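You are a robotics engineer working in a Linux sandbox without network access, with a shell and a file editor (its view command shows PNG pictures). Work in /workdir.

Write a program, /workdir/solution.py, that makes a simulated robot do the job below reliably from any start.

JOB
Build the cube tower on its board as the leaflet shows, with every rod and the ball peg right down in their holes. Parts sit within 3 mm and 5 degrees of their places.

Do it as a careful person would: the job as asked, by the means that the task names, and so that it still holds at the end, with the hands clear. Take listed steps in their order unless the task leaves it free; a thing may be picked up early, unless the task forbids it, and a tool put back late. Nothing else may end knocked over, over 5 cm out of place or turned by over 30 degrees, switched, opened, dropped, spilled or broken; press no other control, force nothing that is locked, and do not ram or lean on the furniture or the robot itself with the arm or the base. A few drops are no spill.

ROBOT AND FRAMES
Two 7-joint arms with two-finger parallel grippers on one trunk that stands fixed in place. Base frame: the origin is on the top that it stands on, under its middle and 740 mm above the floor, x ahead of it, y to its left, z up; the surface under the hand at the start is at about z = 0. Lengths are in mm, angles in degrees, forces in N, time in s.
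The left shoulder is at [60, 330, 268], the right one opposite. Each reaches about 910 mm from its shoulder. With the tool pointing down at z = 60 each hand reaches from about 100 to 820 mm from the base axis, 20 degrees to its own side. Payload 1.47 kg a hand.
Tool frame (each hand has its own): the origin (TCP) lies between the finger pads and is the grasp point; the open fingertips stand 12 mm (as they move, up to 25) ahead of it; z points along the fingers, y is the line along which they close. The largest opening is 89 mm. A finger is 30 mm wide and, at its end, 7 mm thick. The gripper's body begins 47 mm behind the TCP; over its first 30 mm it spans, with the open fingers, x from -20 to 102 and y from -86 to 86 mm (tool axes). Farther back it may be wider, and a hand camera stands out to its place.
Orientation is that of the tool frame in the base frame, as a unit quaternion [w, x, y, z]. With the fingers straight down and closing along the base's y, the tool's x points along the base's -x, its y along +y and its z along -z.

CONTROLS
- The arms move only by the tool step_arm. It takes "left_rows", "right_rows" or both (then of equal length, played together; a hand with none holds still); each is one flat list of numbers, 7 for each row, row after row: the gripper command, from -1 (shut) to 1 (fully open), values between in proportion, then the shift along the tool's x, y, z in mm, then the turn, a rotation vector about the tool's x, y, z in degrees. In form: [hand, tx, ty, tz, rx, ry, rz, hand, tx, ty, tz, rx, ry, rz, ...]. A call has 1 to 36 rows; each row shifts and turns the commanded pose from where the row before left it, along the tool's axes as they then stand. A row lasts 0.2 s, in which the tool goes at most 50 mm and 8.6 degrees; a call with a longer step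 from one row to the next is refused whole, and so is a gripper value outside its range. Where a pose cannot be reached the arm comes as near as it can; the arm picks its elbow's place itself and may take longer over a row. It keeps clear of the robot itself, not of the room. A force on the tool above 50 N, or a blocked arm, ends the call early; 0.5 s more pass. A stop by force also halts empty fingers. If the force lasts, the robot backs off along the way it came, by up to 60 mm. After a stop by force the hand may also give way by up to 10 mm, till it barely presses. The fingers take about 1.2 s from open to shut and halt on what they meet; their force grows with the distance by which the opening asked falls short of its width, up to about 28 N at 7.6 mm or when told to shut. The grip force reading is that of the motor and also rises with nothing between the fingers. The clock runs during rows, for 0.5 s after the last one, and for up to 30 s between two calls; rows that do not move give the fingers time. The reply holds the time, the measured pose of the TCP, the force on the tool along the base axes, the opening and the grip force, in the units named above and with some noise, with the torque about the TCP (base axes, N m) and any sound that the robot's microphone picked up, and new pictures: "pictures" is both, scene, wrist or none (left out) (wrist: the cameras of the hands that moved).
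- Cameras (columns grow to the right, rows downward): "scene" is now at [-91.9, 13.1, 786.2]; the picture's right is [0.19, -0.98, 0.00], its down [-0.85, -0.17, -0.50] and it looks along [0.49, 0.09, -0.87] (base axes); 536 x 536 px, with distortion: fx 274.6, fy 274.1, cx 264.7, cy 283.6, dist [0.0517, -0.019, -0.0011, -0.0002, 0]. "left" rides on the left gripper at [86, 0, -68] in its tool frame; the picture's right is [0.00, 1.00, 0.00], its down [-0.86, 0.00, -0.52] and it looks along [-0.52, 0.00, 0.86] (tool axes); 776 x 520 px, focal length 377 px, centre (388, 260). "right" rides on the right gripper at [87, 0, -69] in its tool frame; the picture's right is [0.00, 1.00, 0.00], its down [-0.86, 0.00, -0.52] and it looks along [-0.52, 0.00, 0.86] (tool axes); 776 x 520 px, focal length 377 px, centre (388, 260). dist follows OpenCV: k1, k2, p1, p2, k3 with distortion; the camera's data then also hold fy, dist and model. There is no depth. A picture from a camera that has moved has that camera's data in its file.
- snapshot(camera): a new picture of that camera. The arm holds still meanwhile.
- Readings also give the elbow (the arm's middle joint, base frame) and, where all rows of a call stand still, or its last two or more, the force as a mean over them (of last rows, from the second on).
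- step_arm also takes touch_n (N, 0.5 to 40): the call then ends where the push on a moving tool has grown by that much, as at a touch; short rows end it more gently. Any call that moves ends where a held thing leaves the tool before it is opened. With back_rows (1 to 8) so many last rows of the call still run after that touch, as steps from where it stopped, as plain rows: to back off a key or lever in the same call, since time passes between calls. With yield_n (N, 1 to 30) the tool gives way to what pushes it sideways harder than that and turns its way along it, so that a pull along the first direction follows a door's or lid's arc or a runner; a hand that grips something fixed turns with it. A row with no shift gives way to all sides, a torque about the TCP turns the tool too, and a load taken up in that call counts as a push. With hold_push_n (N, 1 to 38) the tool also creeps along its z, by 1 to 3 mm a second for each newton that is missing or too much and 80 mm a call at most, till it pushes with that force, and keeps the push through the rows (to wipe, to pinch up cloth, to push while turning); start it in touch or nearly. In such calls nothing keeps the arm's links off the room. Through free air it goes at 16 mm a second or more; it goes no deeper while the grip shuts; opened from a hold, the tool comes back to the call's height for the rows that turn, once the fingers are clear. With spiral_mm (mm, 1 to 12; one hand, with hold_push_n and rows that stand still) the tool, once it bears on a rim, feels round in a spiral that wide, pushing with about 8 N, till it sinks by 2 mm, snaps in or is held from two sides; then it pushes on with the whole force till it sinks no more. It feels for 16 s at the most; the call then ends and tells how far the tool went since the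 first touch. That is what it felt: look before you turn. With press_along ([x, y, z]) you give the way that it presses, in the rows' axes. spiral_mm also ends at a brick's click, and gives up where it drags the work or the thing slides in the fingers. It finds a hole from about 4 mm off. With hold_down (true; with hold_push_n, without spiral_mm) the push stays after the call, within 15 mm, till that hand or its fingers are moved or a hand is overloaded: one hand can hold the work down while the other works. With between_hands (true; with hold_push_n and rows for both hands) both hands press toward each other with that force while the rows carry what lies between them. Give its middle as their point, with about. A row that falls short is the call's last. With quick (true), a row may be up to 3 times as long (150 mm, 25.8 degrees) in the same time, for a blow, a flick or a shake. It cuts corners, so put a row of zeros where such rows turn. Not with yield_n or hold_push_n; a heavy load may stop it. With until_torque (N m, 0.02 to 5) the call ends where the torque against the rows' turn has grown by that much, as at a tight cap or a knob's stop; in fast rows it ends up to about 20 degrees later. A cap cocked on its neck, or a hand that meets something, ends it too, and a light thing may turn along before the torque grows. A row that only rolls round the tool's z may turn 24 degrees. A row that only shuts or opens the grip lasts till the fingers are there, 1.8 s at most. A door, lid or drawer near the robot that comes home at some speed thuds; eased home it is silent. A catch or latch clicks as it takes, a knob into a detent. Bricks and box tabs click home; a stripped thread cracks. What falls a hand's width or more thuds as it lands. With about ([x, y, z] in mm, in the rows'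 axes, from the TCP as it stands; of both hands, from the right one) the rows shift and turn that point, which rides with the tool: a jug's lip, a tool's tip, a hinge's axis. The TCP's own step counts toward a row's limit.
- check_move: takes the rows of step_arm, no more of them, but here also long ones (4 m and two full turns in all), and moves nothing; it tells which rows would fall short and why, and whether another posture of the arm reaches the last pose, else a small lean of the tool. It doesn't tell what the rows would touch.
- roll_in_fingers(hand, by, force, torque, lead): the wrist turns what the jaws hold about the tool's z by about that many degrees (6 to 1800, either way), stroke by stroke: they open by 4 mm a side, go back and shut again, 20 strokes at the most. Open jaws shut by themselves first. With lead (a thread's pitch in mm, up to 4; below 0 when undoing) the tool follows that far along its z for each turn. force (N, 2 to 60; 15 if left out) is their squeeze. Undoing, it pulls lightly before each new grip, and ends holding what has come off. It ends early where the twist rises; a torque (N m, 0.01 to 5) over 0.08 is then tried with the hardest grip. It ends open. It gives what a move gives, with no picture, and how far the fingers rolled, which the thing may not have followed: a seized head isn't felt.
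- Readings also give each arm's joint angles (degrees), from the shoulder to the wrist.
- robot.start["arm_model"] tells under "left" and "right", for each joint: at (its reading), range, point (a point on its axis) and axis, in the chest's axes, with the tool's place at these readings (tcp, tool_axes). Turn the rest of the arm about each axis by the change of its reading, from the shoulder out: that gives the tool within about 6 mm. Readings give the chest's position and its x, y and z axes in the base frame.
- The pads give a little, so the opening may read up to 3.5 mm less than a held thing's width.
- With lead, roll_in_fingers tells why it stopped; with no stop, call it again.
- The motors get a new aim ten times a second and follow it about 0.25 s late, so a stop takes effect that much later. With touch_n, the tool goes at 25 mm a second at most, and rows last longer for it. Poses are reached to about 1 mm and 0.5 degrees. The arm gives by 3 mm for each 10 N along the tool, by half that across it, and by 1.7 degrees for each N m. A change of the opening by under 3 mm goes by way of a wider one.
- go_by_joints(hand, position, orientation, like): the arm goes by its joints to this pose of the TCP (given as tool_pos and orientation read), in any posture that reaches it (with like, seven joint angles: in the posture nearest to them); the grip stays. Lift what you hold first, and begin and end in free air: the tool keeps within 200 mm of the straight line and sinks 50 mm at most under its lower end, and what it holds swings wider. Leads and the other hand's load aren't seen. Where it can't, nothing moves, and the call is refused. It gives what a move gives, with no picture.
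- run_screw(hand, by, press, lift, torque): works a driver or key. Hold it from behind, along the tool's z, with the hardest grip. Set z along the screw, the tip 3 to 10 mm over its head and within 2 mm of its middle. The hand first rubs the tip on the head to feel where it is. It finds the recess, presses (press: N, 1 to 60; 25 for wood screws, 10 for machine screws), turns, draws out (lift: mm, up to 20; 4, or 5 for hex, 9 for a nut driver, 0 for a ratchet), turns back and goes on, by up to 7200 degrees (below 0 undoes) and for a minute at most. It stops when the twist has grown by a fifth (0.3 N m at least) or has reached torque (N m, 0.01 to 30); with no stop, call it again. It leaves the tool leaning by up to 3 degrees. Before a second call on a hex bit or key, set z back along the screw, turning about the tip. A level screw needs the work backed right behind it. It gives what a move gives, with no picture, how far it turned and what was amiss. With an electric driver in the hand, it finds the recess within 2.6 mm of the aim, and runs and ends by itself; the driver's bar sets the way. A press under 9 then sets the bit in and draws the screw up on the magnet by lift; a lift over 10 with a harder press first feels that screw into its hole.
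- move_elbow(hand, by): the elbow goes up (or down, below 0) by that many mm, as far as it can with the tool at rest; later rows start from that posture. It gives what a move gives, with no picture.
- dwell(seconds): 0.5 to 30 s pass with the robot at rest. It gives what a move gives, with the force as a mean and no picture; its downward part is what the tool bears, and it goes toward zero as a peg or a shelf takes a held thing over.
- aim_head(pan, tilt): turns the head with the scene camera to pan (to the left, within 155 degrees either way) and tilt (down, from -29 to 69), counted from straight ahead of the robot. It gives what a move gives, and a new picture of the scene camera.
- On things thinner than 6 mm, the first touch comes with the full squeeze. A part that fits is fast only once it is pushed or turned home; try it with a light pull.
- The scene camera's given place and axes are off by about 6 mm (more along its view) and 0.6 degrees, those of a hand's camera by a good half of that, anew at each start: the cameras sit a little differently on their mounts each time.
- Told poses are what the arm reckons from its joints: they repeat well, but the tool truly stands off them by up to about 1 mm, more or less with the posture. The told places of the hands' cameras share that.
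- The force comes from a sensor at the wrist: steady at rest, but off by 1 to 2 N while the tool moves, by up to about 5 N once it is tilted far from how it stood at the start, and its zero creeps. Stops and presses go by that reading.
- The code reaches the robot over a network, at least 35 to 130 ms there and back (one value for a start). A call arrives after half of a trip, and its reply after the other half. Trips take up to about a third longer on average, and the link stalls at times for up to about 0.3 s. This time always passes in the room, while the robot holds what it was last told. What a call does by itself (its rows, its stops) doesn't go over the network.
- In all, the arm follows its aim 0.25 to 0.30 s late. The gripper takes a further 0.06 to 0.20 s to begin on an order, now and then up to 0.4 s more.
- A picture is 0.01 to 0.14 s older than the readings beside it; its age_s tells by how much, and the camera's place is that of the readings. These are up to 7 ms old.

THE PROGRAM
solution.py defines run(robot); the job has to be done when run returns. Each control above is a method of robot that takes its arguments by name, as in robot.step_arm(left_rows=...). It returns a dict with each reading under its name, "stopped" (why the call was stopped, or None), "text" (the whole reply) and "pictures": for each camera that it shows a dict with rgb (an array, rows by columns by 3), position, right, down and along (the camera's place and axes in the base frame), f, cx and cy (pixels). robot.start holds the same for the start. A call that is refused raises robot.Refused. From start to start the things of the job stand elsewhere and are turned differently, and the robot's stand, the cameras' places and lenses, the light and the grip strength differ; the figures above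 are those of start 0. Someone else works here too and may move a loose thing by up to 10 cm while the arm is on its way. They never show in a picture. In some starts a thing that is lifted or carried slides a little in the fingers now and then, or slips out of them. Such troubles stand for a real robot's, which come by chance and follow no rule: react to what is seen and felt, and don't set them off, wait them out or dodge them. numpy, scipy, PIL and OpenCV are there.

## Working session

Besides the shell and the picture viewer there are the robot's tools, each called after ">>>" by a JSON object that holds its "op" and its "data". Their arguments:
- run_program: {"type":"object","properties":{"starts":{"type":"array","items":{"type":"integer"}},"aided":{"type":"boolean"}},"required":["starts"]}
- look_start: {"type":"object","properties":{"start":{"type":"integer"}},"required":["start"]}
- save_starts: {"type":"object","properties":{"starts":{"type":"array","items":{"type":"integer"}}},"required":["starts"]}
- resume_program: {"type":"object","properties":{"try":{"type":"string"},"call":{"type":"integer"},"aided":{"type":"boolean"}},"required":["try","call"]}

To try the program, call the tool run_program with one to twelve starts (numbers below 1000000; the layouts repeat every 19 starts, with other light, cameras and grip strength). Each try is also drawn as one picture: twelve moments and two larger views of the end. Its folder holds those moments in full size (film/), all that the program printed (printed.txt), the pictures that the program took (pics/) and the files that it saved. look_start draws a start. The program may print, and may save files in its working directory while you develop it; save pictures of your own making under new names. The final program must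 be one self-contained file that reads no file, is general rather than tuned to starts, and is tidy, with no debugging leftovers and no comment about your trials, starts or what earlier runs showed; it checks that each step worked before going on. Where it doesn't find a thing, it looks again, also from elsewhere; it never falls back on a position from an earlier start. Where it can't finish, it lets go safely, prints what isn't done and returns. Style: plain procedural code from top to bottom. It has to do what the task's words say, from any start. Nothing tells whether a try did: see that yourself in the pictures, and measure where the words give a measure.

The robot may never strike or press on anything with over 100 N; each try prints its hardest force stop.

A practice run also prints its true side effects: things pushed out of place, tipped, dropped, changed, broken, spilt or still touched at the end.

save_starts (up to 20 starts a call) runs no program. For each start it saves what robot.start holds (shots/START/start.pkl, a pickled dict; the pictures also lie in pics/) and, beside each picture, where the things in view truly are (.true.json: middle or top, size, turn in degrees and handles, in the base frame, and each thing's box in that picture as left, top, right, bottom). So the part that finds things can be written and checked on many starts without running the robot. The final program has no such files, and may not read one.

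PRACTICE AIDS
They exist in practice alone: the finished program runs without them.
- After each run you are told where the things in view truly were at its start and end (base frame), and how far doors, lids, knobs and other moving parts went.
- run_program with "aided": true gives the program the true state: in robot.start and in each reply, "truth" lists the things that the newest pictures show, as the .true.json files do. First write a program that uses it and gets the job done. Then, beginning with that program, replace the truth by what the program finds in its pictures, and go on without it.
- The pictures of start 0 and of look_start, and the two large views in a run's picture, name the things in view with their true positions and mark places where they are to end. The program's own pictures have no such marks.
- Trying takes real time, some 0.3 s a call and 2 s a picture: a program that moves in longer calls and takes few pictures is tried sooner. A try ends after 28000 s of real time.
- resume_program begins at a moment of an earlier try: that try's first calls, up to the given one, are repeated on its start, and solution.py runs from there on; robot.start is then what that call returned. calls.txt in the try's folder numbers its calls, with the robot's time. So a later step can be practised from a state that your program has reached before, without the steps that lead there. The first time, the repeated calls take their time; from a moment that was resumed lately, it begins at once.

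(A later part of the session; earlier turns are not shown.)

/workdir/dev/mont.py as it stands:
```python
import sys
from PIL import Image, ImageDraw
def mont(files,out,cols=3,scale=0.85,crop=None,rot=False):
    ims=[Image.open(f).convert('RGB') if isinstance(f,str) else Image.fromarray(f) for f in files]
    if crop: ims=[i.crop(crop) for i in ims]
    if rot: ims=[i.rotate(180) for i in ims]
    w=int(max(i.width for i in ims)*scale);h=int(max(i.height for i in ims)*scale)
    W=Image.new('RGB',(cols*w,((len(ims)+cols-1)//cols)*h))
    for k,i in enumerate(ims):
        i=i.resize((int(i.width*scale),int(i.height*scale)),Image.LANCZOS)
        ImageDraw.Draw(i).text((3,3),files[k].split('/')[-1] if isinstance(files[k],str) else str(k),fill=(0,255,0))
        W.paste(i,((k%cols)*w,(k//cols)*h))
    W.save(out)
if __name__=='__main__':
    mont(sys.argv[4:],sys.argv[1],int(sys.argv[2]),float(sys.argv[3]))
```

```bash
cd /workdir; cat src/58_fallen.py src/60_start.py
```

```text
# ---------------------------------------------------------------- finding a part that has fallen

ANY_WAY = [4, 4, 4, 6, 6, 6]  # how far a rough guess of a fallen part may be off


def plain_edges(job, view):
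    """A mask that is 0 along the edges of the board and the racks, and 1 elsewhere."""
    mask = np.ones_like(view.clear)
    for item in [job.board] + loose(job, "rack"):
        half = blocks_of(item)[0][1]
        for points, _ in box_edges(np.zeros(3), half, apply(inverse(item.T), view.T[:3, 3])):
            pixels = np.clip(project(view, apply(item.T, points)), -4000, 4000)
            cv2.polylines(mask, [np.int32(pixels)], False, 0, 6)
    return mask


def bar_middles(view, radius, mask):
    """How much each pixel lies midway between two straight edges, at this distance from both."""
    colours = np.float32(cv2.GaussianBlur(view.rgb, (0, 0), 0.7) @ CONTRAST)
    slopes = [cv2.Sobel(colours, -1, *order, scale=1 / 8) for order in ((1, 0), (0, 1))]
    size, best = view.clear.shape[::-1], 0
    for x, y, _ in ring(24)[:12]:
        stroke = np.zeros((15, 15), np.float32)
        cv2.line(stroke, np.int32(np.round([7 + 7 * y, 7 - 7 * x])), np.int32(np.round([7 - 7 * y, 7 + 7 * x])), 1)
        slope = cv2.filter2D(slopes[0] * float(x) + slopes[1] * float(y), -1, stroke / stroke.sum())
        edge = cv2.dilate(mask * above(np.linalg.norm(slope, axis=2), 0.018, 0.02), np.ones((2, 2)))
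        sides = [cv2.warpAffine(edge, np.array([[1, 0, r * x], [0, 1, r * y]]), size) for r in (radius, -radius)]
        best = np.maximum(best, np.minimum(*sides))
    return best


def votes(job, kind, views, grid):
    """How much the views show, at each point of a grid, a piece of such a part that is not known."""
    total, count = 0, 0.6
    blocks = [one for item in job.things + job.built if item.kind in WIDTH for one in blocks_of(item)]
    blocks += [block(pose(arm.shoulder * (1, 1, 0)), (55, 55, 10)) for arm in job.arm.values()]
    for view in views:
        scale = view.focal[0] / ((grid[..., 0, :].mean((0, 1)) - view.T[:3, 3]) @ view.T[:3, 2] - 15)
        if kind == "rod":
            likeness = bar_middles(view, ROD_RADIUS * scale, plain_edges(job, view))
        else:
            likeness = cv2.GaussianBlur(looks(view, "yellow" if kind == "peg" else kind), (0, 0), 8 * scale)
        unknown = view.clear.copy()
        for T, half, rounding, _ in blocks:
            cover(unknown, project(view, apply(T, CORNERS * (half + rounding + 1))), 0)
        pixels = project(view, grid)
        trust = sample(unknown, pixels)
        total, count = total + trust * sample(likeness, pixels), count + trust
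    return total / count


def lying(middle, axis, along):
    """The pose with this middle whose axis number along (x or z) points so, and whose y is level."""
    level = unit(np.cross(UP, axis) + (0, 1e-6, 0))
    T = pose(middle)
    T[:3, :3] = np.transpose([axis, level, np.cross(axis, level)] if along == 0
                             else [np.cross(level, axis), level, axis])
    return T


def rough_poses(job, kind, views, point, reach):
    """Poses near point, in any attitude, at which the views may show such a part; best first."""
    step = np.array([2.0, 2.0, 3.0]) * (1 if kind == "rod" else 1.5)
    corner = np.array([point[0] - reach, point[1] - reach, 5 if kind == "rod" else 13])
    top = max([40] + [item.T[2, 3] for item in job.built if distance(item.T, pose(point)) < reach + 150]) + 45
    size = ((2 * reach, 2 * reach, top) / step).astype(int)
    grid = corner + np.moveaxis(np.indices(size), 0, -1) * step
    volume = np.pad(votes(job, kind, views, grid) - 0.0004 * grid[..., 2], 1)
    marks = np.linspace(-18, 18, 7) if kind == "rod" else np.array(CUBES.get(kind, [0.0]))
    first = 0 if kind == "rod" else marks[0]
    axes = np.vstack([UP] + [ring(36 if kind == "rod" else 90) * np.cos(tilt) + UP * np.sin(tilt)
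                             for tilt in np.radians(np.arange(-40, 41, 10))])[:None if len(marks) > 1 else 1]
    anchors = np.column_stack(np.unravel_index(np.argsort(-volume, axis=None)[:3000], volume.shape))
    scores = np.zeros((len(anchors), len(axes)))
    for mark in marks - first:
        cells = np.clip(anchors[:, None] + np.round(mark * axes / step).astype(int), 0, size + 1)
        scores += volume[tuple(np.moveaxis(cells, -1, 0))] / len(marks)
    scores += 0.02 * (np.abs(axes[:, 2]) % 1 < 0.01)
    axes, scores = axes[scores.argmax(1)], scores.max(1)
    middles = corner + (anchors - 1) * step - first * axes
    poses = []
    while scores.max() > 0.25 and len(poses) < (10 if kind == "rod" else 4):
        k = scores.argmax()
        poses.append(lying(middles[k], axes[k], 0 if len(marks) in (2, 3) else 2))
        scores[np.linalg.norm(middles - middles[k], axis=1) < 12] = 0
    return poses


def resting_poses(job, kind, T):
    """Poses near T in which a part would rest level: on the table, on a thing or in a hole."""
    floors, poses, middle = [0.0], [], T[:3, 3]
    reach = PEG_REACH if kind == "peg" else ROD_HALF
    for item in job.things + job.built:
        if item.kind in CUBES or item.kind in ("board", "rack"):
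            floors += [place[2, 3] + half[2] for place, half, _, _ in blocks_of(item)
                       if (np.abs(apply(inverse(place), middle)) < half)[:2].all()]
            depth = RACK_DEPTH if item.kind == "rack" else HOLE_DEPTH
            poses += [pose(hole + UP * (reach - depth)) for hole in holes_of(item)
                      if kind in ("peg", "rod")[:1 if item.kind == "rack" else 2] and np.linalg.norm((hole - middle)[:2]) < 6]
    for floor in floors:
        foot = np.array([*middle[:2], floor])
        if kind in CUBES:
            poses += [pose(foot + UP * CUBE_HALF, UP * (heading(T[:3, 0]) + yaw))
                      for yaw in ((0, 30, 60) if kind == "cube" else (0,))]
        elif kind == "rod" and abs(T[2, 2]) < 0.9:
            poses.append(lying(foot + UP * ROD_RADIUS, unit(T[:3, 2] * (1, 1, 0)), 2))
        else:
            poses.append(pose(foot + UP * reach))
        if kind == "peg":
            poses += [lying(foot + UP * BALL_RADIUS, unit(axis + 0.25 * UP), 2) for axis in ring(18)]
    return [place for place in poses if abs(place[2, 3] - middle[2]) < (25 if kind == "rod" else 9)]


def askew_poses(kind, T):
    """The ways in which a part may be turned that a rough pose leaves open."""
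    if kind == "peg":
        return [T] + [lying(T[:3, 3], unit(axis + UP), 2) for axis in ring(8)]
    turn = {"rod": (0, 0, 0), "cube": UP}.get(kind, (1, 0, 0))
    return [T @ pose(turn=np.multiply(turn, angle)) for angle in (0, 30, -30)[:1 if kind == "rod" else 3]]


def fit_fallen(job, item, views, level):
    """A part fitted to several views, resting level or askew; its support is that of the two best."""
    blocks = screens(job, item)
    fit = refine(item, views, LEVEL if level else ANY_WAY, 5, blocks)
    if level:
        fit.T[2, 3] = item.T[2, 3]
    if item.kind in CUBES:
        turn_to_holes(job, fit, views)
    singles = [refine(fit, [view], [0.6] * 6, 2, blocks) for view in views]
    fit.support = np.mean(sorted([0] + [one.support * min(1, one.share + 0.4) for one in singles])[-2:])
    fit.support -= 0 if level else 0.1
    fit.fitting = sum(one.fitting for one in singles)
    fit.fallen, fit.askew = True, not level
    return fit


def rests(job, item):
    """Whether a part touches the table or another thing, and lies on this side of the wall."""
    balls = balls_of(item.kind)
    centres = apply(item.T, balls[:, :3])
    blocks = [one for other in job.things + job.built for one in blocks_of(other)]
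    gap = min((centres[:, 2] - balls[:, 3]).min(), gaps(centres[None], balls[:, 3], blocks).min())
    return gap < 3 and centres[:, 1].max() < job.wall + 8


def find_fallen(job, kind, views, point, least):
    """Adds a part of this kind that several views show near point, however it lies."""
    fits = [fit_fallen(job, thing(kind, slot.T), views, True) for slot in job.slots[:1] if slot.kind == kind]
    for rough in rough_poses(job, kind, views, point, 170.0):
        for poses, level in ((resting_poses(job, kind, rough), True), (askew_poses(kind, rough), False)):
            fits += [fit_fallen(job, thing(kind, T), views, level) for T in poses]
    fits = [fit for fit in fits if fit.support > least and is_new(job, fit) and rests(job, fit)]
    find_fallen.debug = fits  # dbg
    if fits:
        job.things.append(max(fits, key=lambda fit: fit.support * fit.fitting ** 0.3))
        best = job.things[-1]; print("  fallen", kind, best.T[:3, 3].round(1), round(angle_between(best.T[:3, 2], UP)), best.askew, round(best.support, 2))  # dbg


# ---------------------------------------------------------------- getting to know the table

def look(job, hand, goals):
    """A picture from the first of these tool poses that the hand can get to: none, or one."""
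    take_turn(job, hand)
    return [mask_leaflet(job, hand_view(job, hand))] if go_to_any(job, hand, goals) else []


def bearing(job, hand, point):
    """The yaw at which the wrist is in the middle of its range, with the hand over point."""
    return heading(np.asarray(point) - job.arm[hand].shoulder)


def look_down(job, hand, point, reach=380.0, turn=0.0):
    """A picture of the table round this point, from above."""
    ahead = bearing(job, hand, point) + turn
    return look(job, hand, [viewpoint(job, hand, point, reach + more, ahead + by, lean)
                            for more, lean in ((0, -6), (0, 6), (90, -6), (180, -6))
                            for by in (0, 50, -50, 100, -100)])


def locate_board(job):
    """Finds the board roughly with the scene camera, turning the head if need be."""
    for pan in (None, 0, 25, -25):
        reply = job.reading if pan is None else job.robot.aim_head(pan=pan, tilt=58)
        view = new_view(reply["pictures"]["scene"])
        job.board = find_board(view)
        if job.board is not None:
            return view
    raise Trouble("the board is not to be seen")


def locate_wall(job):
    """Looks for the wall while the left arm is over the board, where it does not hide it."""
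    for pan in (None, 30, 55):
        reply = (job.robot.snapshot(camera="scene") if pan is None
                 else job.robot.aim_head(pan=pan, tilt=50))
        wall = find_wall([new_view(reply["pictures"]["scene"])])
        if wall is not None:
            job.wall = wall - 10
            return


def learn_camera(job, hand):
    """Measures the board, and how the hand's camera sits, in pictures from several sides."""
    middle, views = job.board.T[:3, 3], []
    ahead = bearing(job, hand, middle)
    for more in (0, 40):
        for turn, height, back in ((-100, 190, 0), (0, 110, 0), (100, 190, 0), (0, 220, 50)):
            views += look(job, hand, [
                pointing_down(middle + UP * (height + more + up), ahead + turn * share) @ pose((-back, 0, 0))
                for up in (0, 60) for share in (1, 0.6)])
        board, fix = calibrate(job.board, views)
        if board is not None:
            job.arm[hand].camera_fix, job.board.T = fix, board.T
            return
    raise Trouble("the %s camera does not make out the board's holes" % hand)


def locate_leaflet(job, hand):
    views = []
    for aside in (0, 150, -150):
        point = job.board.T[:3, 3] + (300, aside, 60)
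        views += look(job, hand, [viewpoint(job, hand, point, 440, 180 + by * SIDE[hand], lean)
                                  for lean in (20, 10) for by in (10, 30, 50)])
        leaflet = find_leaflet(views, job.board)
        if leaflet is not None:
            job.things.append(leaflet)
            job.unseen = job.unseen[:1]
            return


def table_area(job):
    x, y = job.board.T[:2, 3]
    return max(x - 380, 10), x + 440, y - 590, y + 590


def survey(job, hand, turn=0.0, reach=380.0):
    """Pictures of this hand's side of the table."""
    x, y = job.board.T[:2, 3]
    views = []
    for ahead, aside in ((-120, 150), (-120, 400), (130, 400), (130, 150)):
        views += look_down(job, hand, (x + ahead, y + SIDE[hand] * aside, 0), reach, turn)
    return views


def inspect(job, point, turn, least):
    """Looks from three sides for all that is lacking round a point of the table."""
    hand = job.busy if SIDE[job.busy] * point[1] > -130 else HANDS[1 - HANDS.index(job.busy)]
    take_turn(job, hand)
    set_grip(job, hand, 89.0)
    views = []
    for reach, by in ((280, 0), (300, 90), (300, -90)):
        views += look_down(job, hand, point, reach, turn + by)
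    if not views:
        return
    check_things(job, views, point)
    take_stock(job, views, around(point, 300), ["rack"])
    for kind in WIDTH:
        if lacking(job, kind) and len(views) > 1:
            find_fallen(job, kind, views, point, least)
    take_stock(job, views, around(point, 300))


def search(job):
    """Looks for what is lacking: where something was last lost, then farther and farther off."""
    x, y = job.board.T[:2, 3]
    start = (job.board.T[:3, 3] if job.lost_at is None else job.lost_at) * (1, 1, 0)
    spots = plane_grid((max(x - 200, 130), x + 20, x + 220), y + np.arange(-450, 451, 225), 0).reshape(-1, 3)
    spots = [start] + sorted(spots, key=lambda spot: np.linalg.norm(spot - start))
    for turn, least in ((0, 0.5), (45, 0.42)):
        for spot in spots:
            if missing(job):
                inspect(job, spot, turn, least)
        if missing(job) and not turn:
            job.things, job.failed = [item for item in job.things if not item.fallen], []
    job.given_up = missing(job)


def learn_table(job):
    view = locate_board(job)
    centres, radii, _ = robot_balls(job.arm["left"], joints(job, "left")[None], 89.0)
    job.wall = max((find_wall([view]) or 465) - 10, (centres[0, :, 1] + radii).max() + 11)
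    x, y = job.board.T[:2, 3]
    job.things.append(job.board)
    job.unseen = [block(pose(), (3000, 3000, 60)), block(pose((x + 350, y, 0)), (150, 400, 135)),
                  block(pose((x + 400, y, 0)), (125, 400, 265))]
    learn_camera(job, "left")
    locate_wall(job)
    locate_leaflet(job, "left")
    views = survey(job, "left")
    job.wall = (find_wall(views) or job.wall + 6) - 6
    learn_camera(job, "right")
    take_stock(job, views + survey(job, "right"), table_area(job))
    for turn, hand in product((70, -70), HANDS[::-1]):
        if missing(job):
            take_stock(job, survey(job, hand, turn, 330), table_area(job))
    job.unseen = job.unseen[1:]
```

```bash
cd /workdir; cat src/70_grasp.py
```

```text
# ---------------------------------------------------------------- choosing a grasp

TURNS = {"rod": 18, "peg": 18, "cube": 4, "red": 2, "brown": 2}  # in how many ways it looks alike
DETOUR = 200  # the cost of setting a part down to grip it anew
LEANS = (0, -12, 12, -24, 24, -36, -48)
FINGER_LEVEL = {"rod": -3, "peg": -12, "cube": -10, "red": -10, "brown": -10}
SIDE_LEANS = {"rod": (-90, -80, -70), "peg": (-90, -75, -60), "cube": (-90, -75, -60)}


def new_grip(kind, lean, level, roll=0, yaw=0):
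    """A tool pose in a part's frame; the fingers reach down to level, and not past the part's side.

    Only a grip that is neither rolled nor turned serves to put the part in.
    """
    sine, cosine = abs(np.sin(np.radians(lean))), np.cos(np.radians(lean))
    beyond = 10 * sine + 15 * cosine + 1 - WIDTH[kind] / 2 if lean <= -60 else 0
    pad = (-max(beyond, 0), 0, level + 10 * cosine + 15 * sine)
    T = pose(turn=(roll, 0, 0)) @ pointing_down(pad, yaw, lean) @ pose((0, 0, -15))
    return SimpleNamespace(T=T, width=WIDTH[kind], direct=roll == yaw == 0)


def grips_on(kind):
    """Grips from above; and from the side, for a part that has fallen over."""
    grips = [new_grip(kind, lean, FINGER_LEVEL[kind]) for lean in LEANS]
    grips += [new_grip(kind, lean, -10) for lean in SIDE_LEANS.get(kind, ())]
    if kind == "rod":
        grips.append(new_grip(kind, -90, 8))
    elif kind == "red":
        grips += [new_grip(kind, 0, 6.5, roll, 90) for roll in range(-90, 91, 30)]
        grips += [new_grip(kind, lean, 2, roll) for lean in (0, -30) for roll in (90, -90)]
    elif kind == "brown":
        grips += [new_grip(kind, lean, -5, roll)
                  for lean in (0, -24) for roll in (90, 60, 30, -30, -60, -90)]
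    return grips


def pinches(kind):
    """Wherever the fingers can close on a part: the point, the direction and the width."""
    across = ring(24)[:12]
    if kind in CUBES:
        faces = np.eye(3)[0 if kind == "cube" else 1:]
        return [((x, 0, 0), axis, 2 * CUBE_HALF) for x in CUBES[kind] for axis in faces]
    if kind == "rod":
        sides = [(UP * z, axis, 2 * ROD_RADIUS) for z in (-18, 0, 18) for axis in across]
        return sides + [(0 * UP, UP, 2 * ROD_HALF)]
    ball = [(0 * UP, unit(axis + rise * UP), 2 * BALL_RADIUS)
            for axis in ring(18) for rise in (0.1, 0.6, 1.5)]
    return ball + [(-22 * UP, axis, 2 * ROD_RADIUS) for axis in across]


def odd_grips(item, blocks):
    """Grips that just get a part out of a tight spot, each with its cost."""
    choices = np.array(list(product((0, 180), range(-60, 61, 15), (0, -5, 5, -10, 10), (9, 4))))
    moves = np.array([pose(turn=UP * flip) @ pose(turn=(0, lean, 0)) @ pose((aside, 0, depth))
                      for flip, lean, aside, depth in choices])
    near = [one for one in blocks if gaps(item.T[None, None, :3, 3], 0, [one]) < 260]
    found = []
    for point, axis, width in pinches(item.kind):
        axis = item.T[:3, :3] @ axis
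        level = pointing_down(apply(item.T, point), heading(axis) + 90)
        frame = placed(pose(turn=turn_onto(level[:3, 1], axis)) @ level, level[:3, 3])
        tools = frame @ moves @ pose((0, 0, -fingertip(width)))
        tilts = angle_between(tools[:, :3, 2], -UP)
        if tilts.min() < 55:
            room = hand_gaps(tools, width + 5, near).min(1)
            costs = 0.3 * tilts + np.abs(choices[:, 2]) - 2 * choices[:, 3] - 4 * np.minimum(room, 4)
            found += [(costs[k] + 40, SimpleNamespace(T=inverse(item.T) @ tools[k], width=width,
                                                      direct=False))
                      for k in np.flatnonzero((room >= 0) & (tilts < 65))]
    return sorted(found, key=lambda option: option[0])[:80]


def alike(kind, T):
    """The poses in which a part looks as it does at T."""
    flips = (0,) if kind == "peg" else (0, 180)
    return [T @ pose(turn=(flip, 0, 0)) @ pose(turn=UP * yaw)
            for flip in flips for yaw in np.arange(TURNS[kind]) * 360 / TURNS[kind]]


def approach(tool, way):
    return np.array([shifted(tool, way * by) for by in (HOVER, 38, 25, 14, 6, 0)])


def way_out(tool, opening, blocks, load):
    """The direction in which a hand gets clear: up, or else back along its fingers; or None."""
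    for way in (upward(tool), -tool[:3, 2]):
        room = hand_gaps(approach(tool, way), opening, blocks, load)
        if (room >= np.minimum(room[-1] - 1, 0)).all():
            return way
    return None


def own_blocks(item):
    """A part as an obstacle to the hand that takes it."""
    return [(T, half, rounding, -3.0) for T, half, rounding, _ in blocks_of(item)]


def best_station(job, hand, places, grip, blocks, plays=(16, 8), item=None):
    """Of these poses of a part, the one at which a hand with this grip has most room.

    The hand has to get there and back. Gives the cost, the part's pose, the opening of the
    fingers, the way off the part and the posture at HOVER along that way; or None.
    """
    options, own = [], [] if item is None else own_blocks(item)
    for place, play in product(places, plays):
        tool, opening = place @ grip.T, grip.width + play
        way = upward(tool)
        if item is not None and item.fallen:
            way = way_out(tool, opening, blocks, thing(item.kind, inverse(grip.T)))
        room = -UP if way is None else hand_gaps(approach(tool, way), opening, blocks + own).min(0)
        if room.min() >= 0:
            twist = abs((facing(tool) - bearing(job, hand, tool[:3, 3]) + 180) % 360 - 180)
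            cost = 4 * max(0, 6 - room[2:].min()) + (16 - play) + 0.03 * twist
            options.append(SimpleNamespace(cost=cost, place=place, opening=opening, way=way))
    best = None
    for option in sorted(options, key=lambda option: option.cost):
        if best is not None and option.cost > best.cost - 4:
            break
        poses = approach(option.place @ grip.T, option.way)[[0, 2, 5]]
        option.posture, effort = best_posture(job, hand, poses, option.opening, blocks)
        option.cost += effort
        if option.cost < (np.inf if best is None else best.cost):
            best = option
    return best


def put_station(job, hand, slot, grip, blocks):
    places = [place for place in alike(slot.kind, slot.T) if place[2, 2] > 0]
    return best_station(job, hand, places, grip, blocks) if grip.direct else None


def grip_options(job, item, tight):
    """The grips that come at a part from above, each with a cost and the poses that it suits."""
    places, options = alike(item.kind, item.T), []
    for grip in grips_on(item.kind):
        tilts = np.array([tilt(place @ grip.T) for place in places])
        cost = 0.45 * tilts.min() + (0.15 * tilt(grip.T) if grip.direct else DETOUR)
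        if tilts.min() < 50:
            options.append((cost, grip, [places[k] for k in np.flatnonzero(tilts < tilts.min() + 8)]))
    if tight:
        blocks = obstacles(job, job.busy, item, True, True) + own_blocks(item)
        options += [(cost + DETOUR, grip, [item.T]) for cost, grip in odd_grips(item, blocks)]
    return options


def plan_grasp(job, item, slot, hands=HANDS, tight=False):
    """The hand and grip with which a part is best taken up and put in its slot, or None.

    Where no grip does both, the plan has no put station: the part is first set down elsewhere.
    Where there is no room at all, the fingers may pass more tightly and grip it anyhow.
    """
    hands = sorted(hands, key=lambda hand: np.linalg.norm(job.arm[hand].shoulder - item.T[:3, 3]))
    options = [(cost + 8 * hands.index(hand) + 60 * tight, hand, grip, places)
               for cost, grip, places in grip_options(job, item, tight) for hand in hands]
    best = None
    for cost, hand, grip, places in sorted(options, key=lambda option: option[0]):
        if best is not None and cost > best.cost - 4:
            break
        blocks = obstacles(job, hand, item, job.busy == hand, tight)
        take = best_station(job, hand, places, grip, blocks, (8, 5) if tight else (16, 8), item)
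        if take is not None and (best is None or cost + take.cost < best.cost):
            put = put_station(job, hand, slot, grip, obstacles(job, hand, item, job.busy == hand))
            cost += take.cost + (DETOUR * grip.direct if put is None else put.cost)
            if best is None or cost < best.cost:
                best = SimpleNamespace(cost=cost, hand=hand, grip=grip, take=take, item=item,
                                       tight=tight)
    return best if best or tight else plan_grasp(job, item, slot, hands, True)


def plan_push(job, hand, item):
    """How the shut fingers can push a part out of a tight spot: start, end and posture; or None."""
    blocks, balls = obstacles(job, hand, item, tight=True), balls_of(item.kind)
    near = [one for one in blocks if gaps(item.T[None, None, :3, 3], 0, [one]) < 330]
    centres, steps, options = apply(item.T, balls[:, :3]), np.arange(0, 91, 6.0), []
    for way in ring(24):
        path = gaps(centres + steps[:, None, None] * way, balls[:, 3], near)
        free = np.cumprod((path >= np.minimum(path[0] - 1.5, 0)).all(1)).sum()
        for yaw, lean in product(range(0, 360, 90), np.vstack([0 * UP, 15 * ring(4), 30 * ring(4)])):
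            tool = pose(turn=lean) @ pointing_down((0, 0, 0), heading(way) + yaw)
            tips = apply(tool, finger_balls(0)[:8, :3])
            tool = shifted(tool, item.T[:3, 3] - tips[tips[:, 2] < tips[:, 2].min() + 0.1].mean(0))
            behind = np.array([shifted(tool, -way * by) for by in np.arange(10, 100, 3)])
            start = behind[(hand_gaps(behind, 0, blocks_of(item)).min(1) > 1).argmax()]
            poses = np.array([shifted(start, way * by) for by in steps[:free]])
            length = np.cumprod(hand_gaps(poses, 0, near).min(1) > 0).sum() if free > 4 else 0
            if length > 4 and hand_gaps(approach(start, UP), 0, near).min() > 0:
                options.append((np.sort(path[length - 1])[1] + length, start, poses[length - 1]))
    for _, start, end in sorted(options, key=lambda option: -option[0])[:20]:
        poses = [shifted(start, UP * HOVER), start, end, shifted(end, UP * HOVER)]
        posture = best_posture(job, hand, poses, 0, blocks)[0]
        if posture is not None and way_out(end, 0, near, None) is not None:
            return start, end, posture
    return None


def choose_part(job, slot):
    """A grasp on a part for this slot; those near the tower go first, while it is still low."""
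    def off_board(item):
        return np.abs(apply(inverse(job.board.T), item.T[:3, 3])[:2]).max() - BOARD_HALF[0]

    plans = []
    for item in sorted(loose(job, slot.kind), key=lambda item: off_board(item) + 300 * setbacks(job, item)):
        plan = plan_grasp(job, item, slot)
        if plan is not None:
            in_the_way = item.fallen and off_board(item) < 60 and setbacks(job, item) < 2
            if plan.cost < 45 or in_the_way:
                return plan
            plans.append(plan)
    return min(plans, key=lambda plan: plan.cost + 60 * setbacks(job, plan.item), default=None)


def slots_of(job):
    """The leaflet's places, in order, each with its kind of part and its pose."""
    foot = shifted(job.board.T, -UP * BOARD_HALF[2])
    return [thing(kind, foot @ pose((x, y, height), (0, 0, direction)))
            for kind, places, height, direction in STEPS for x, y in places]
```

```bash
cd /workdir; cat src/80_build.py
```

```text
# ---------------------------------------------------------------- taking up and setting down

def check_load(job, hand, view):
    """Measures how the held part sits in the fingers, as it may have slid or turned there.

    A part that is no longer held near its middle, or is not made out, has to be gripped anew.
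    """
    load = job.arm[hand].load
    kind, held = load.kind, view.tool @ load.T
    blocks = [one for item in [job.board] + job.built for one in blocks_of(item)]
    spread = {"rod": [0.3, 0.3, 4, 0.5, 0.5, 0.01], "peg": [0.3, 0.3, 4, 6, 6, 6]}.get(kind)

    def fits_from(poses):
        return [refine(thing(kind, T), [view], spread or [2, 0.3, 3, 0.7, 3, 0.5], 4, blocks,
                       np.eye(4) if spread else view.tool) for T in poses]

    fits = fits_from(shifted(held, UP * by) for by in (0, -5, -10, 5, 10))
    if kind == "peg":
        fits += fits_from(held @ pose(turn=turn) for turn in np.vstack([15 * ring(8), 35 * ring(8)]))
    elif kind in CUBES and max(fit.support for fit in fits) < 0.75:
        along = np.arange(6, CUBES[kind][-1] + 20, 6)
        fits += fits_from(shifted(held @ pose((x, 0, 0)), UP * by) for x in np.r_[along, -along] for by in (0, -6))
    fit = max(fits, key=lambda fit: fit.fitting * fit.support * (1 - 0.004 * apart(fit.T, held)))
    moved = inverse(held) @ fit.T  # dbg
    print("   load", moved[:3, 3].round(1), turn_between(np.eye(4), moved).round(1), round(fit.support, 2), len(fits))  # dbg
    if kind not in CUBES:  # of these, only the height counts, and a clear lean of the peg
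        lean = turn_onto(held[:3, 2], fit.T[:3, 2])
        lean *= kind == "peg" and np.linalg.norm(lean) > 3
        fit.T = placed(pose(turn=lean) @ held, (*held[:2, 3], fit.T[2, 3]))
    if fit.support > 0.5:
        load.T = inverse(view.tool) @ fit.T
    if kind != "rod" and (fit.support <= 0.5 or distance(fit.T, held) > 12):
        load.direct = False


def take(job, plan):
    """Takes a part up, after a close look at it and at what lies round it."""
    hand, item, arm = plan.hand, plan.item, job.arm[plan.hand]
    turned = inverse(item.T) @ plan.take.place
    planned, way = plan.take.place @ plan.grip.T, plan.take.way
    set_grip(job, hand, plan.take.opening)
    arm.avoided.append(plan.take.posture)
    travel(job, hand, shifted(planned, way * HOVER), plan.take.posture)
    update(job, mask_leaflet(job, hand_view(job, hand)), item.T[:3, 3])
    if not known(job.things, item):
        job.failed.append(item)
        raise Trouble("the %s is no longer where it was" % NAMES[item.kind])
    goal, blocks = item.T @ turned @ plan.grip.T, obstacles(job, hand, item, tight=plan.tight)
    if distance(goal, planned) > 12 or np.linalg.norm(turn_between(goal, planned)) > 25 \
            or hand_gaps(approach(goal, way), arm.opening, blocks).min() < -1.2:
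        raise Trouble("things round the %s have moved" % NAMES[item.kind])
    glide(job, hand, shifted(goal, way * (HOVER - 5)))
    glide(job, hand, goal, pace=5, touch_n=6)
    if distance(tool_pose(job, hand), goal) > 3:
        give_up(job, item, "the fingers met something on their way to the %s")
    set_grip(job, hand, 0.0)
    if not -3.5 < opening_now(job, hand) - plan.grip.width < 1.5:
        set_grip(job, hand, plan.take.opening)
        give_up(job, item, "the fingers did not close on the %s")
    held = inverse(plan.grip.T)
    slack = apply(inverse(tool_pose(job, hand)), item.T[:3, 3]) - held[:3, 3]
    arm.load = thing(item.kind, shifted(held, slack * (1, 0, 1)), width=plan.grip.width,
                     direct=plan.grip.direct, taken=goal)
    forget(job, item)
    glide(job, hand, shifted(goal, way * 16), pace=6)
    glide(job, hand, shifted(goal, way * HOVER), pace=15)
    arm.avoided.pop()
    check_load(job, hand, hand_view(job, hand))


def give_up(job, item, reason):
    """Ends a grasp that went wrong; the part has to be looked for anew."""
    job.failed.append(item)
    lose(job, item)
    raise Trouble(reason % NAMES[item.kind])


def let_go(job, hand, opening):
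    arm = job.arm[hand]
    arm.load = None
    set_grip(job, hand, opening)
    glide(job, hand, shifted(arm.aim, upward(arm.aim) * 50), pace=12)


def push_free(job, item):
    """Gently pushes a fallen part that cannot be gripped to where there is more room."""
    for hand in sorted(HANDS, key=lambda hand: np.linalg.norm(job.arm[hand].shoulder - item.T[:3, 3])):
        take_turn(job, hand)
        plan = plan_push(job, hand, item)
        if plan is not None:
            start, end, posture = plan
            set_grip(job, hand, 0.0)
            travel(job, hand, shifted(start, UP * HOVER), posture)
            if not glide(job, hand, start, pace=5, touch_n=5):
                glide(job, hand, end, pace=4, touch_n=4)
            back_off(job)
            return


def on_table(load, tool):
    """The tool, turned as given, over the origin and so high that its load just touches the table."""
    part = tool @ load.T
    lowest = min(T[2, 3] - np.abs(T[2, :3]) @ half - rounding
                 for T, half, rounding, _ in blocks_of(thing(load.kind, part)))
    return shifted(tool, -np.array([part[0, 3], part[1, 3], lowest]))


def ways_to_set_down(load):
    """Tool poses that set a part down: a link so far righted that it tips upright; or as it lay."""
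    ways = []
    for side in (1, -1) if load.kind in ("red", "brown") else ():
        axis = side * (load.taken @ load.T)[:3, 2]
        for left in range(0, 39, 2):
            turn = unit(np.cross(axis, UP)) * (angle_between(axis, UP) - left)
            tool = on_table(load, pose(turn=turn) @ load.taken)
            balls = hand_balls(load.width + 6)
            if tilt(tool) < 55 and (apply(tool, balls[:, :3])[:, 2] - balls[:, 3]).min() > 0:
                ways.append(tool)
                break
    return ways + [on_table(load, load.taken)]


def set_down(job, hand):
    """Sets the held part down on a free spot of the table, and lets go."""
    arm, load = job.arm[hand], job.arm[hand].load
    blocks = obstacles(job, hand)
    del blocks[1]  # the table
    x, y = job.board.T[:2, 3]
    spots = plane_grid(x + np.arange(-140, 141, 20), y + SIDE[hand] * np.arange(140, 421, 20), 0).reshape(-1, 3)
    worth = np.minimum(gaps(spots[:, None], 0, blocks).min(1), 110) - 0.05 * np.hypot(*(spots[:, :2] - (x, y)).T)
    for tool in ways_to_set_down(load):
        goals = np.array([pose(spot, UP * (bearing(job, hand, spot) + by - facing(tool))) @ tool
                          for spot in spots[np.argsort(-worth)[:40:4]] for by in (0, 60, -60, 120, -120)])
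        room = np.minimum(hand_gaps(goals, load.width + 16, blocks, load).min(1), 25)
        goals = [shifted(goals[k], UP * 30) for k in np.argsort(-room, kind="stable") if room[k] > 3]
        if goals and go_to_any(job, hand, goals):
            break
    depth = arm.aim[2, 3] - on_table(load, arm.aim)[2, 3] + 5
    glide(job, hand, shifted(arm.aim, -UP * depth), pace=4, touch_n=4)
    job.lost_at = arm.aim[:3, 3]
    let_go(job, hand, load.width + 6)


# ---------------------------------------------------------------- putting in

def move_tower(job, old, new):
    """Notes that the whole tower has slid on the table, so that a part of it went from old to new."""
    turn = pose(turn=UP * turn_between(old, new)[2])
    slide = shifted(turn, (new[:3, 3] - apply(turn, old[:3, 3])) * (1, 1, 0))
    for item in [job.board] + job.built + job.slots:
        item.T = slide @ item.T


def locate_tower(job):
    """Measures anew where the board stands, from above."""
    board = job.board
    layers = [("wood", patch(87, 87, 20, hollow=16), 1), ("wood", patch(104, 104, 10, hollow=8), -1)]
    for turn in (0, 80, -80):
        views = look_down(job, job.busy, board.T[:3, 3], 330 + job.slots[0].T[2, 3], turn)
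        if views:
            found = match(views, around(board.T[:2, 3], 130), 2, heading(board.T[:3, 0]) + np.arange(-40, 41, 2), layers)
            for _, T in peaks(found, 0.3, most=1):
                fit = refine(thing("board", shifted(T, UP * BOARD_HALF[2])), views, LEVEL, 5)
                print("   tower", fit.T[:3, 3].round(1), heading(fit.T[:3, 0]), fit.support)  # dbg
                move_tower(job, board.T, fit.T)
                return


def seat_of(job, place, kind, view):
    """The pose at which a part fits the tower as it stands in this view; None if that is unclear."""
    ends = [-50, 50] if kind in ("red", "brown") else [0]
    wanted, found = apply(place, np.outer(ends, (1, 0, 0))), []
    holes = [(item, index, hole) for item in [job.board] + job.built if item.kind not in ("rod", "peg")
             for index, hole in enumerate(holes_of(item))]
    for point in wanted:
        carrier, index, _ = min(holes, key=lambda hole: np.linalg.norm(hole[2] - point))
        for reach in (3, 8):
            spread = [reach / 2, reach / 2, 0.7, 0.4, 0.4, reach / 4]
            fit = refine(carrier, [view], spread, reach, screens(job, carrier))
            print("   seat", (holes_of(fit)[index] - point)[:2].round(1), round(fit.support, 2), round(fit.share, 2))  # dbg
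            if fit.support > 0.5 or fit.share < 0.2:
                break
        else:
            return None
        fit = fit if fit.support > 0.5 else carrier
        found.append(holes_of(fit)[index])
    turn = heading(found[-1] - found[0]) - heading(wanted[-1] - wanted[0]) if len(ends) > 1 else 0
    seat = shifted(place @ pose(turn=UP * turn), (np.mean(found, 0) - place[:3, 3]) * (1, 1, 0))
    if carrier is job.board or distance(seat, place) > 2.5:
        move_tower(job, carrier.T, fit.T)
    return seat


def twist_in(job, hand):
    """Presses on the held part and twists it to and fro, so that it slides off a hole's chamfer."""
    arm = job.arm[hand]
    pressed = shifted(arm.aim, -UP * 2.5) @ arm.load.T
    widest = 0 if arm.load.kind in CUBES else 10 if tilt(arm.aim) < 40 else 5
    for twist in (widest, widest / 2, 0):
        poses = [pressed @ pose(turn=UP * twist * share) @ inverse(arm.load.T)
                 for share in (0, 0.5, 1, 0.5, 0, -0.5, -1, -0.5, 0)]
        room = hand_gaps(np.array(poses), arm.load.width, obstacles(job, hand))
        if (room >= np.minimum(room[0] - 0.5, 0)).all():
            move_through(job, hand, poses)
            return


def lower(job, hand, place):
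    """Lowers the held part as far as it goes; gives how high over place it has come to rest."""
    goal = place @ inverse(job.arm[hand].load.T)
    glide(job, hand, shifted(goal, UP * 18))
    height = np.inf
    for attempt in range(5):
        if attempt:
            twist_in(job, hand)
        glide(job, hand, shifted(goal, -UP * 7), pace=2.5, touch_n=5)
        before, height = height, (tool_pose(job, hand) - goal)[2, 3]
        print("      %.1f" % height)  # dbg
        if height < 1.5 or height > before - 0.2:
            break
    return height


def sits_right(job, hand, place):
    """Whether the part that is still held is seen to be at this place."""
    load = job.arm[hand].load
    check_load(job, hand, hand_view(job, hand))
    part = tool_pose(job, hand) @ load.T
    print("   sits", (part - place)[:3, 3].round(1), round(angle_between(part[:3, 2], place[:3, 2]), 1))  # dbg
    return load.direct and abs((part - place)[2, 3]) < 5.5 and angle_between(part[:3, 2], place[:3, 2]) < 10


def put_in(job, hand, slot, put):
    """Puts the held part into its slot and lets go; gives the pose at which it is left."""
    arm, kind = job.arm[hand], slot.kind
    turned, planned = inverse(slot.T) @ put.place, arm.load.T
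    arm.avoided.append(put.posture)
    travel(job, hand, shifted(put.place @ inverse(arm.load.T), UP * 28), put.posture)
    for aside in np.vstack([0 * UP, 2.2 * ring(4)[[0, 2, 1, 3]], 0 * UP, 4 * ring(2)]):
        view = hand_view(job, hand)
        check_load(job, hand, view)
        if not arm.load.direct or apart(arm.load.T, planned) > 7:
            raise Trouble("the %s has slid in the fingers" % NAMES[kind])
        place = seat_of(job, slot.T @ turned, kind, view)
        if place is None:
            locate_tower(job)
            raise Trouble("the tower is not where it was")
        height = lower(job, hand, place @ pose(aside))
        if -6 <= height < 3 and sits_right(job, hand, place):
            job.lost_at = place[:3, 3]
            let_go(job, hand, put.opening)
            return place
        glide(job, hand, shifted(arm.aim, UP * (28 - height)), pace=6)
    set_down(job, hand)
    raise Trouble("the %s does not go into its place" % NAMES[kind])


def confirm(job, hand, slot, place):
    """Looks at the part that was just put in, and counts it as built if it sits right."""
    item = thing(slot.kind, place)
    spread = [1.5, 1.5, 2, 1.5, 1.5, 1.5] if slot.kind in CUBES else [0.5, 0.5, 2, 1, 1, 0.01]
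    fit = refine(item, [hand_view(job, hand)], spread, 3, screens(job, item))
    print("   built", (fit.T[:3, 3] - slot.T[:3, 3]).round(1), turn_between(place, fit.T).round(1), round(fit.support, 2), round(fit.share, 2))  # dbg
    if fit.support < 0.45 or (fit.T - place)[2, 3] > 2.8:
        raise Trouble("the %s does not seem to sit in its place" % NAMES[slot.kind])
    job.built.append(fit if slot.kind in CUBES else item)


# ---------------------------------------------------------------- the job

def found_in_place(job, slot):
    """Counts a part as built that the search has found sitting right in this slot."""
    for item in loose(job, slot.kind):
        turn = min(np.linalg.norm(turn_between(place, slot.T)) for place in alike(item.kind, item.T))
        upright = angle_between(item.T[:3, 2], UP) < 4
        if distance(item.T, slot.T) < 2.8 and (turn < 4 if item.kind in CUBES else upright):
            forget(job, item)
            job.built.append(item)
            return True
    return False


def back_off(job):
    """After a trouble: lets the fingers settle, and lifts the hand if it is close to anything."""
    hand = job.busy
    arm = job.arm[hand]
    glide(job, hand, arm.aim)
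    blocks = obstacles(job, hand)
    if hand_gaps(arm.aim[None], arm.opening, blocks, arm.load).min() < 15:
        way = way_out(arm.aim, arm.opening, blocks, arm.load)
        glide(job, hand, shifted(arm.aim, HOVER * (upward(arm.aim) if way is None else way)), pace=10)


def fetch(job, slot):
    """Gets a part for this slot into a hand."""
    plan = choose_part(job, slot)
    if plan is not None and plan.hand != job.busy:
        take_turn(job, plan.hand)
        plan = plan_grasp(job, plan.item, slot, [plan.hand])
    if plan is None:
        for item in loose(job, slot.kind):
            if item.fallen and setbacks(job, item) == 0:
                push_free(job, item)
            job.failed.append(item)
            lose(job, item)
        raise Trouble("no %s can be gripped" % NAMES[slot.kind])
    print(slot.kind, plan.hand, round(tilt(plan.grip.T)), plan.item.T[:3, 3].round(1), job.reading["t"], round(plan.cost))  # dbg
    take(job, plan)


def fill(job, slot):
    """Fills one slot of the tower, trying again after each trouble. False if it stays empty."""
    for attempt in range(12):
        try:
            if attempt:
                back_off(job)
            if job.arm[job.busy].load is None:
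                if missing(job) > job.given_up or not loose(job, slot.kind):
                    search(job)
                if not loose(job, slot.kind):
                    return False
                if found_in_place(job, slot):
                    return True
                fetch(job, slot)
            hand, load = job.busy, job.arm[job.busy].load
            grip = SimpleNamespace(T=inverse(load.T), width=load.width, direct=load.direct)
            put = put_station(job, hand, slot, grip, obstacles(job, hand))
            if put is None:
                set_down(job, hand)
                raise Trouble("the %s has to be gripped another way" % NAMES[slot.kind])
            confirm(job, hand, slot, put_in(job, hand, slot, put))
            return True
        except Trouble as trouble:
            print("Trying again:", trouble)
    return False


def withdraw(job):
    """Sets down what is still held, and takes the hand away from the tower."""
    for _ in range(3):
        try:
            back_off(job)
            if job.arm[job.busy].load is not None:
                set_down(job, job.busy)
            park(job, job.busy)
            return
        except Trouble as trouble:
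            print("Trying again:", trouble)


def new_job(robot):
    return SimpleNamespace(
        robot=robot, reading=robot.start, arm={hand: new_arm(robot.start, hand) for hand in HANDS},
        busy=None,  # the hand that works; the other is parked
        board=None, wall=None, slots=[], built=[],
        things=[],  # all that stands loose on the table
        unseen=[],  # blocks in the places that have not been looked at yet
        failed=[],  # the parts, as they were thought to lie, at which a grasp went wrong
        lost_at=None, given_up=0)


def run(robot):
    job = new_job(robot)
    try:
        learn_table(job)
        job.slots = slots_of(job)
        while job.slots and fill(job, job.slots[0]):
            job.slots.pop(0)
            for arm in job.arm.values():
                arm.avoided = []
        if job.slots:
            print("Not done; still to put in:", ", ".join(NAMES[slot.kind] for slot in job.slots))
        else:
            print("The tower is built.")
    except Trouble as trouble:
        print("Nothing is built:", trouble)
    if job.busy is not None:
        withdraw(job)
```

```bash
cd /workdir/dev; cat lib.py; echo ------; cat rec.py; echo ------; cat t_stuck2.py; echo ------; cat t_52.py; echo -----; cat exp6.py
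```

```text
import glob,pickle,json,sys,numpy as np,cv2
sys.path.insert(0,'/workdir/dev')
from mont import mont
def source(upto=99):
    return ''.join(open(f).read() for f in sorted(glob.glob('/workdir/src/*.py')) if int(f.split('/')[-1][:2])<=upto)
def load(g,upto=99):
    for f in sorted(glob.glob('/workdir/src/*.py')):
        if int(f.split('/')[-1][:2])<=upto: exec(compile(open(f).read(),f,'exec'),g)
def shot(i): return pickle.load(open(f'/workdir/shots/{i}/start.pkl','rb'))
def truth(i):
    return json.load(open(f'/workdir/shots/{i}/pics/000_scene.true.json'))['things']
def getlog(run):
    L=pickle.load(open(f'/workdir/runs/{run}/log.pkl','rb'))
    for n,kw,r in L:
        for p in r.get('pictures',{}).values(): p['rgb']=cv2.imdecode(p['rgb'],cv2.IMREAD_UNCHANGED)
    return L
def getviews(run): return pickle.load(open(f'/workdir/runs/{run}/views.pkl','rb'))
import os
def surveys(): return sorted([d for d in os.listdir('/workdir/runs') if os.path.exists(f'/workdir/runs/{d}/views.pkl') and d!='005_start1'],key=lambda d:int(d.split('start')[1])%19)
def startno(run): return int(run.split('start')[1])
def draw(g,view,items,scale=1,col=(0,255,0)):
    im=view.raw['rgb'].copy();im[view.clear<0.5]=im[view.clear<0.5]*0.6+np.array([0,0,80])
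    im=cv2.resize(im,None,fx=scale,fy=scale,interpolation=cv2.INTER_CUBIC)
    for it in items:
        if it.kind=='leaflet': continue
        P=g['apply'](it.T,g['outline'](it.kind,g['apply'](g['inverse'](it.T),view.T[:3,3]))[0])
        P=P[~g['hidden'](P,view.T[:3,3],g['blocks_of'](it),-1.6)]
        for p in (g['project'](view,P)+.5)*scale-.5:
            if abs(p).max()<5000: cv2.circle(im,tuple(np.int32(p*4)),3,col,-1,shift=2)
    return im
def alltruth(run):
    i=startno(run)%19;out=[]
    for f in glob.glob(f'/workdir/shots/{i}/pics/*.true.json'):
        for t in json.load(open(f))['things']:
            if not any(t['name']==o['name'] and t['centre']==o['centre'] for o in out): out.append(t)
    return out
KN={'tower board':'board','rod rack':'rack','red three-cube link':'red','brown two-cube link':'brown','brown cube':'cube','yellow ball peg':'peg','silver rod':'rod'}
def jobat(g,L,i):
    """Rebuilds the job as it was after call i."""
    from types import SimpleNamespace as NS
    st=L[i][2]['job'];rd=[r for n,kw,r in L[:i+1] if 'left_tool_pos' in r][-1]
    job=NS(robot=None,reading=rd,things=[g['thing'](k,T.copy()) for k,T in st['things']],built=[g['thing'](k,T.copy()) for k,T in st['built']],unseen=[],failed=[],lost_at=None,given_up=0,busy=st.get('busy'),wall=st['wall'],arm={h:g['new_arm'](L[0][2],h) for h in g['HANDS']})
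    job.board=[t for t in job.things if t.kind=='board'][0]
    for h,a in job.arm.items():
        a.camera_fix=st['fix'][h];a.aim=g['read_pose'](rd,h);a.opening=st['opening'][h] if 'opening' in st else rd[h+'_opening']
        a.load=st['load'][h] and g['thing'](*st['load'][h])
    racks=[t for t in job.things if t.kind=='rack']
    for t in job.things:
        if t.kind=='rod' and racks and abs(t.T[2,2])>.9 and abs(t.T[2,3]-32)<3:
            t.rack=min(racks,key=lambda r:g['distance'](r.T,t.T));t.hole=int(np.linalg.norm(g['apply'](t.rack.T,g['RACK_HOLES'])-t.T[:3,3],axis=1).argmin())
    job.slots=g['slots_of'](job)[len(job.built):]
    return job
def viewat(g,L,i,hand=None):
    rd=[r for n,kw,r in L[:i+1] if 'left_tool_pos' in r][-1];r=L[i][2]
    hand=hand or list(r['pictures'])[0]
    return g['new_view'](r['pictures'][hand],r['job']['fix'][hand],g['read_pose'](rd,hand),rd[hand+'_opening'])
------

# ======== dev recorder
import pickle as _pickle, time as _time, traceback as _tb, builtins as _bi
_lines=[]
def print(*a):
    _lines.append(' '.join(str(x) for x in a))
    if not _lines[-1].startswith('  ') and not _lines[-1].split()[0] in KIT: _bi.print(*a)
class _Rec:
    def __init__(s,robot):
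        s.job=None;s._r=robot;s.start=robot.start;s.Refused=robot.Refused;s.log=[('start',{},s._slim(robot.start))]
    def _slim(s,r):
        d=dict(r)
        if 'pictures' in d:
            d['pictures']={k:{**p,'rgb':cv2.imencode('.png',p['rgb'])[1]} for k,p in d['pictures'].items()}
        return d
    def _state(s):
        j=s.job
        return dict(things=[(i.kind,i.T.copy()) for i in j.things],built=[(i.kind,i.T.copy()) for i in j.built],wall=getattr(j,'wall',None),
                    fix={h:a.camera_fix for h,a in j.arm.items()},load={h:a.load and (a.load.kind,a.load.T.copy()) for h,a in j.arm.items()},
                    aim={h:a.aim.copy() for h,a in j.arm.items()},opening={h:a.opening for h,a in j.arm.items()},busy=j.busy,line=len(_lines))
    def __getattr__(s,name):
        f=getattr(s._r,name)
        def call(**kw):
            try: r=f(**kw)
            except s.Refused as e:
                s.log.append((name,kw,{'refused':str(e)}));raise
            s.log.append((name,kw,s._slim(r)));s.log[-1][2]['where']=[fr.name for fr in _tb.extract_stack()[:-1]]
            if s.job is not None: s.log[-1][2]['job']=s._state()
            return r
        return call
_run=run
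_learn=learn_table
def learn_table(job):
    job.robot.job=job;_learn(job)
def run(robot):
    rec=_Rec(robot);t=_time.time()
    try: _run(rec)
    finally:
        _pickle.dump(rec.log,open('log.pkl','wb'))
        open('lines.txt','w').write('\n'.join(_lines)+'\n')
        print('real %.0f s, cpu %.0f s, calls %d'%(_time.time()-t,_time.process_time(),len(rec.log)))
------
from lib import *
import time
load(globals());G=globals()
np.set_printoptions(suppress=True,linewidth=200,precision=1)
for run_,i in (('012_start39',505),('012_start43',400),('013_start52',484),('014_start115',430)):
    L=getlog(run_)
    while 'job' not in L[i][2] or any(L[i][2]['job']['load'].values()) or not any(k in('rod','peg') and abs(T[2,2])<.5 for k,T in L[i][2]['job']['things']): i+=1
    job=jobat(G,L,i)
    for it in list(job.things):
        if it.kind in WIDTH and abs(it.T[2,2])<.5:
            it.fallen=True
            slot=[s for s in job.slots if s.kind==it.kind][0];t=time.time()
            p=plan_grasp(job,it,slot)
            print(run_,i,job.busy,len(job.built),it.kind,it.T[:3,3],it.T[:3,2],p and (p.hand,round(p.cost),p.tight,p.grip.direct,round(tilt(p.take.place@p.grip.T)),p.grip.width,p.take.opening,p.take.way),'%.0fs'%(time.time()-t))
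            if p is None:
                t=time.time();q=plan_push(job,job.busy,it)
                print('   push',q and (q[0][:3,3],q[1][:3,3],q[0][:3,2],round(facing(q[0]))),'%.0fs'%(time.time()-t))
------
from lib import *
load(globals());G=globals()
np.set_printoptions(suppress=True,linewidth=200,precision=1)
L=getlog('013_start52')
i=470
job=jobat(G,L,478)
it=thing('peg',lying(np.array([348.5,-181.6,12]),unit(np.array([7.5,5.4,2.3])),2))
b=obstacles(job,'right',it,False,True)+[(T,h,r,-3.) for T,h,r,_ in blocks_of(it)]
rng=np.random.default_rng(0);P=[];M=[]
for k in range(6000):
    ax=rng.uniform(0,360);tl=rng.uniform(0,50);yaw=rng.uniform(0,360);off=rng.uniform(-11,11);dep=rng.uniform(3,10)
    R=pose(it.T[:3,3],np.array([np.cos(np.radians(ax)),np.sin(np.radians(ax)),0])*tl)@pointing_down((0,0,0),yaw)
    P.append(R@pose((off,0,dep-25)));M.append((ax,tl,yaw,off,dep))
P=np.array(P);g=np.concatenate([hand_gaps(P[k:k+500],29,b).min(1) for k in range(0,6000,500)])
print((g>0).sum(),(g>-1).sum())
for k in np.argsort(-g)[:8]: print(g[k].round(1),np.array(M[k]))
# rod at the leaflet
L=getlog('012_start39');i=505
while 'job' not in L[i][2] or any(L[i][2]['job']['load'].values()): i+=1
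job=jobat(G,L,i)
it=[t for t in job.things if t.kind=='rod' and abs(t.T[2,2])<.5][0]
b=obstacles(job,'left',it,True,True)+[(T,h,r,-3.) for T,h,r,_ in blocks_of(it)]
P=[];M=[]
for k in range(4000):
    ln=rng.uniform(-50,50);yaw=rng.choice([0,180])+rng.uniform(-12,12);off=rng.uniform(-14,14);dep=rng.uniform(1,5);rl=rng.uniform(-10,10)
    P.append(pointing_down(it.T[:3,3],yaw,ln)@pose(turn=(rl,0,0))@pose((off,0,dep-22)));M.append((ln,yaw,off,dep,rl))
P=np.array(P);g=np.concatenate([hand_gaps(P[k:k+500],54,b).min(1) for k in range(0,4000,500)])
print((g>0).sum(),(g>-1).sum())
for k in np.argsort(-g)[:8]: print(g[k].round(1),np.array(M[k]))
-----

# forced drops: parts are laid/dropped on purpose so that the recovery is exercised
_take=take
def take(job, plan):
    _take(job, plan)
    n=len(job.built);done=job.__dict__.setdefault('dropped',set())
    if 'rng' not in job.__dict__: job.rng=np.random.default_rng(int(abs(job.robot.start['left_joint angles'][0])*10+abs(job.board.T[0,3])*100))
    rng=job.rng
    if n in done or n not in DROPS: return
    done.add(n);hand=plan.hand;arm=job.arm[hand]
    src=arm.aim.copy();share=rng.choice(SHARES);z=rng.uniform(src[2,3],200)
    p=src[:3,3]+(job.board.T[:3,3]-src[:3,3])*share;p[2]=z
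    goal=shifted(src,p-src[:3,3]);kind=arm.load.kind
    turn=(0,-TILT,0) if kind in('rod','peg','cube') else (rng.choice([-1,1])*TILT*1.6,0,0)
    go_to_any(job,hand,[shifted(goal,UP*k)@pose(turn=np.array(turn)*s) for s in (1,-1,0) for k in (0,30,60,100)])
    job.lost_at=arm.aim[:3,3].copy();arm.load=None
    set_grip(job,hand,89.0)
    raise Trouble('dropped %s %d at %s call %d'%(kind,n,job.lost_at.round(),len(job.robot.log)))
DROPS=(4,5,10,11,14,16,17);SHARES=[0.2,0.35,0.5];TILT=35
```

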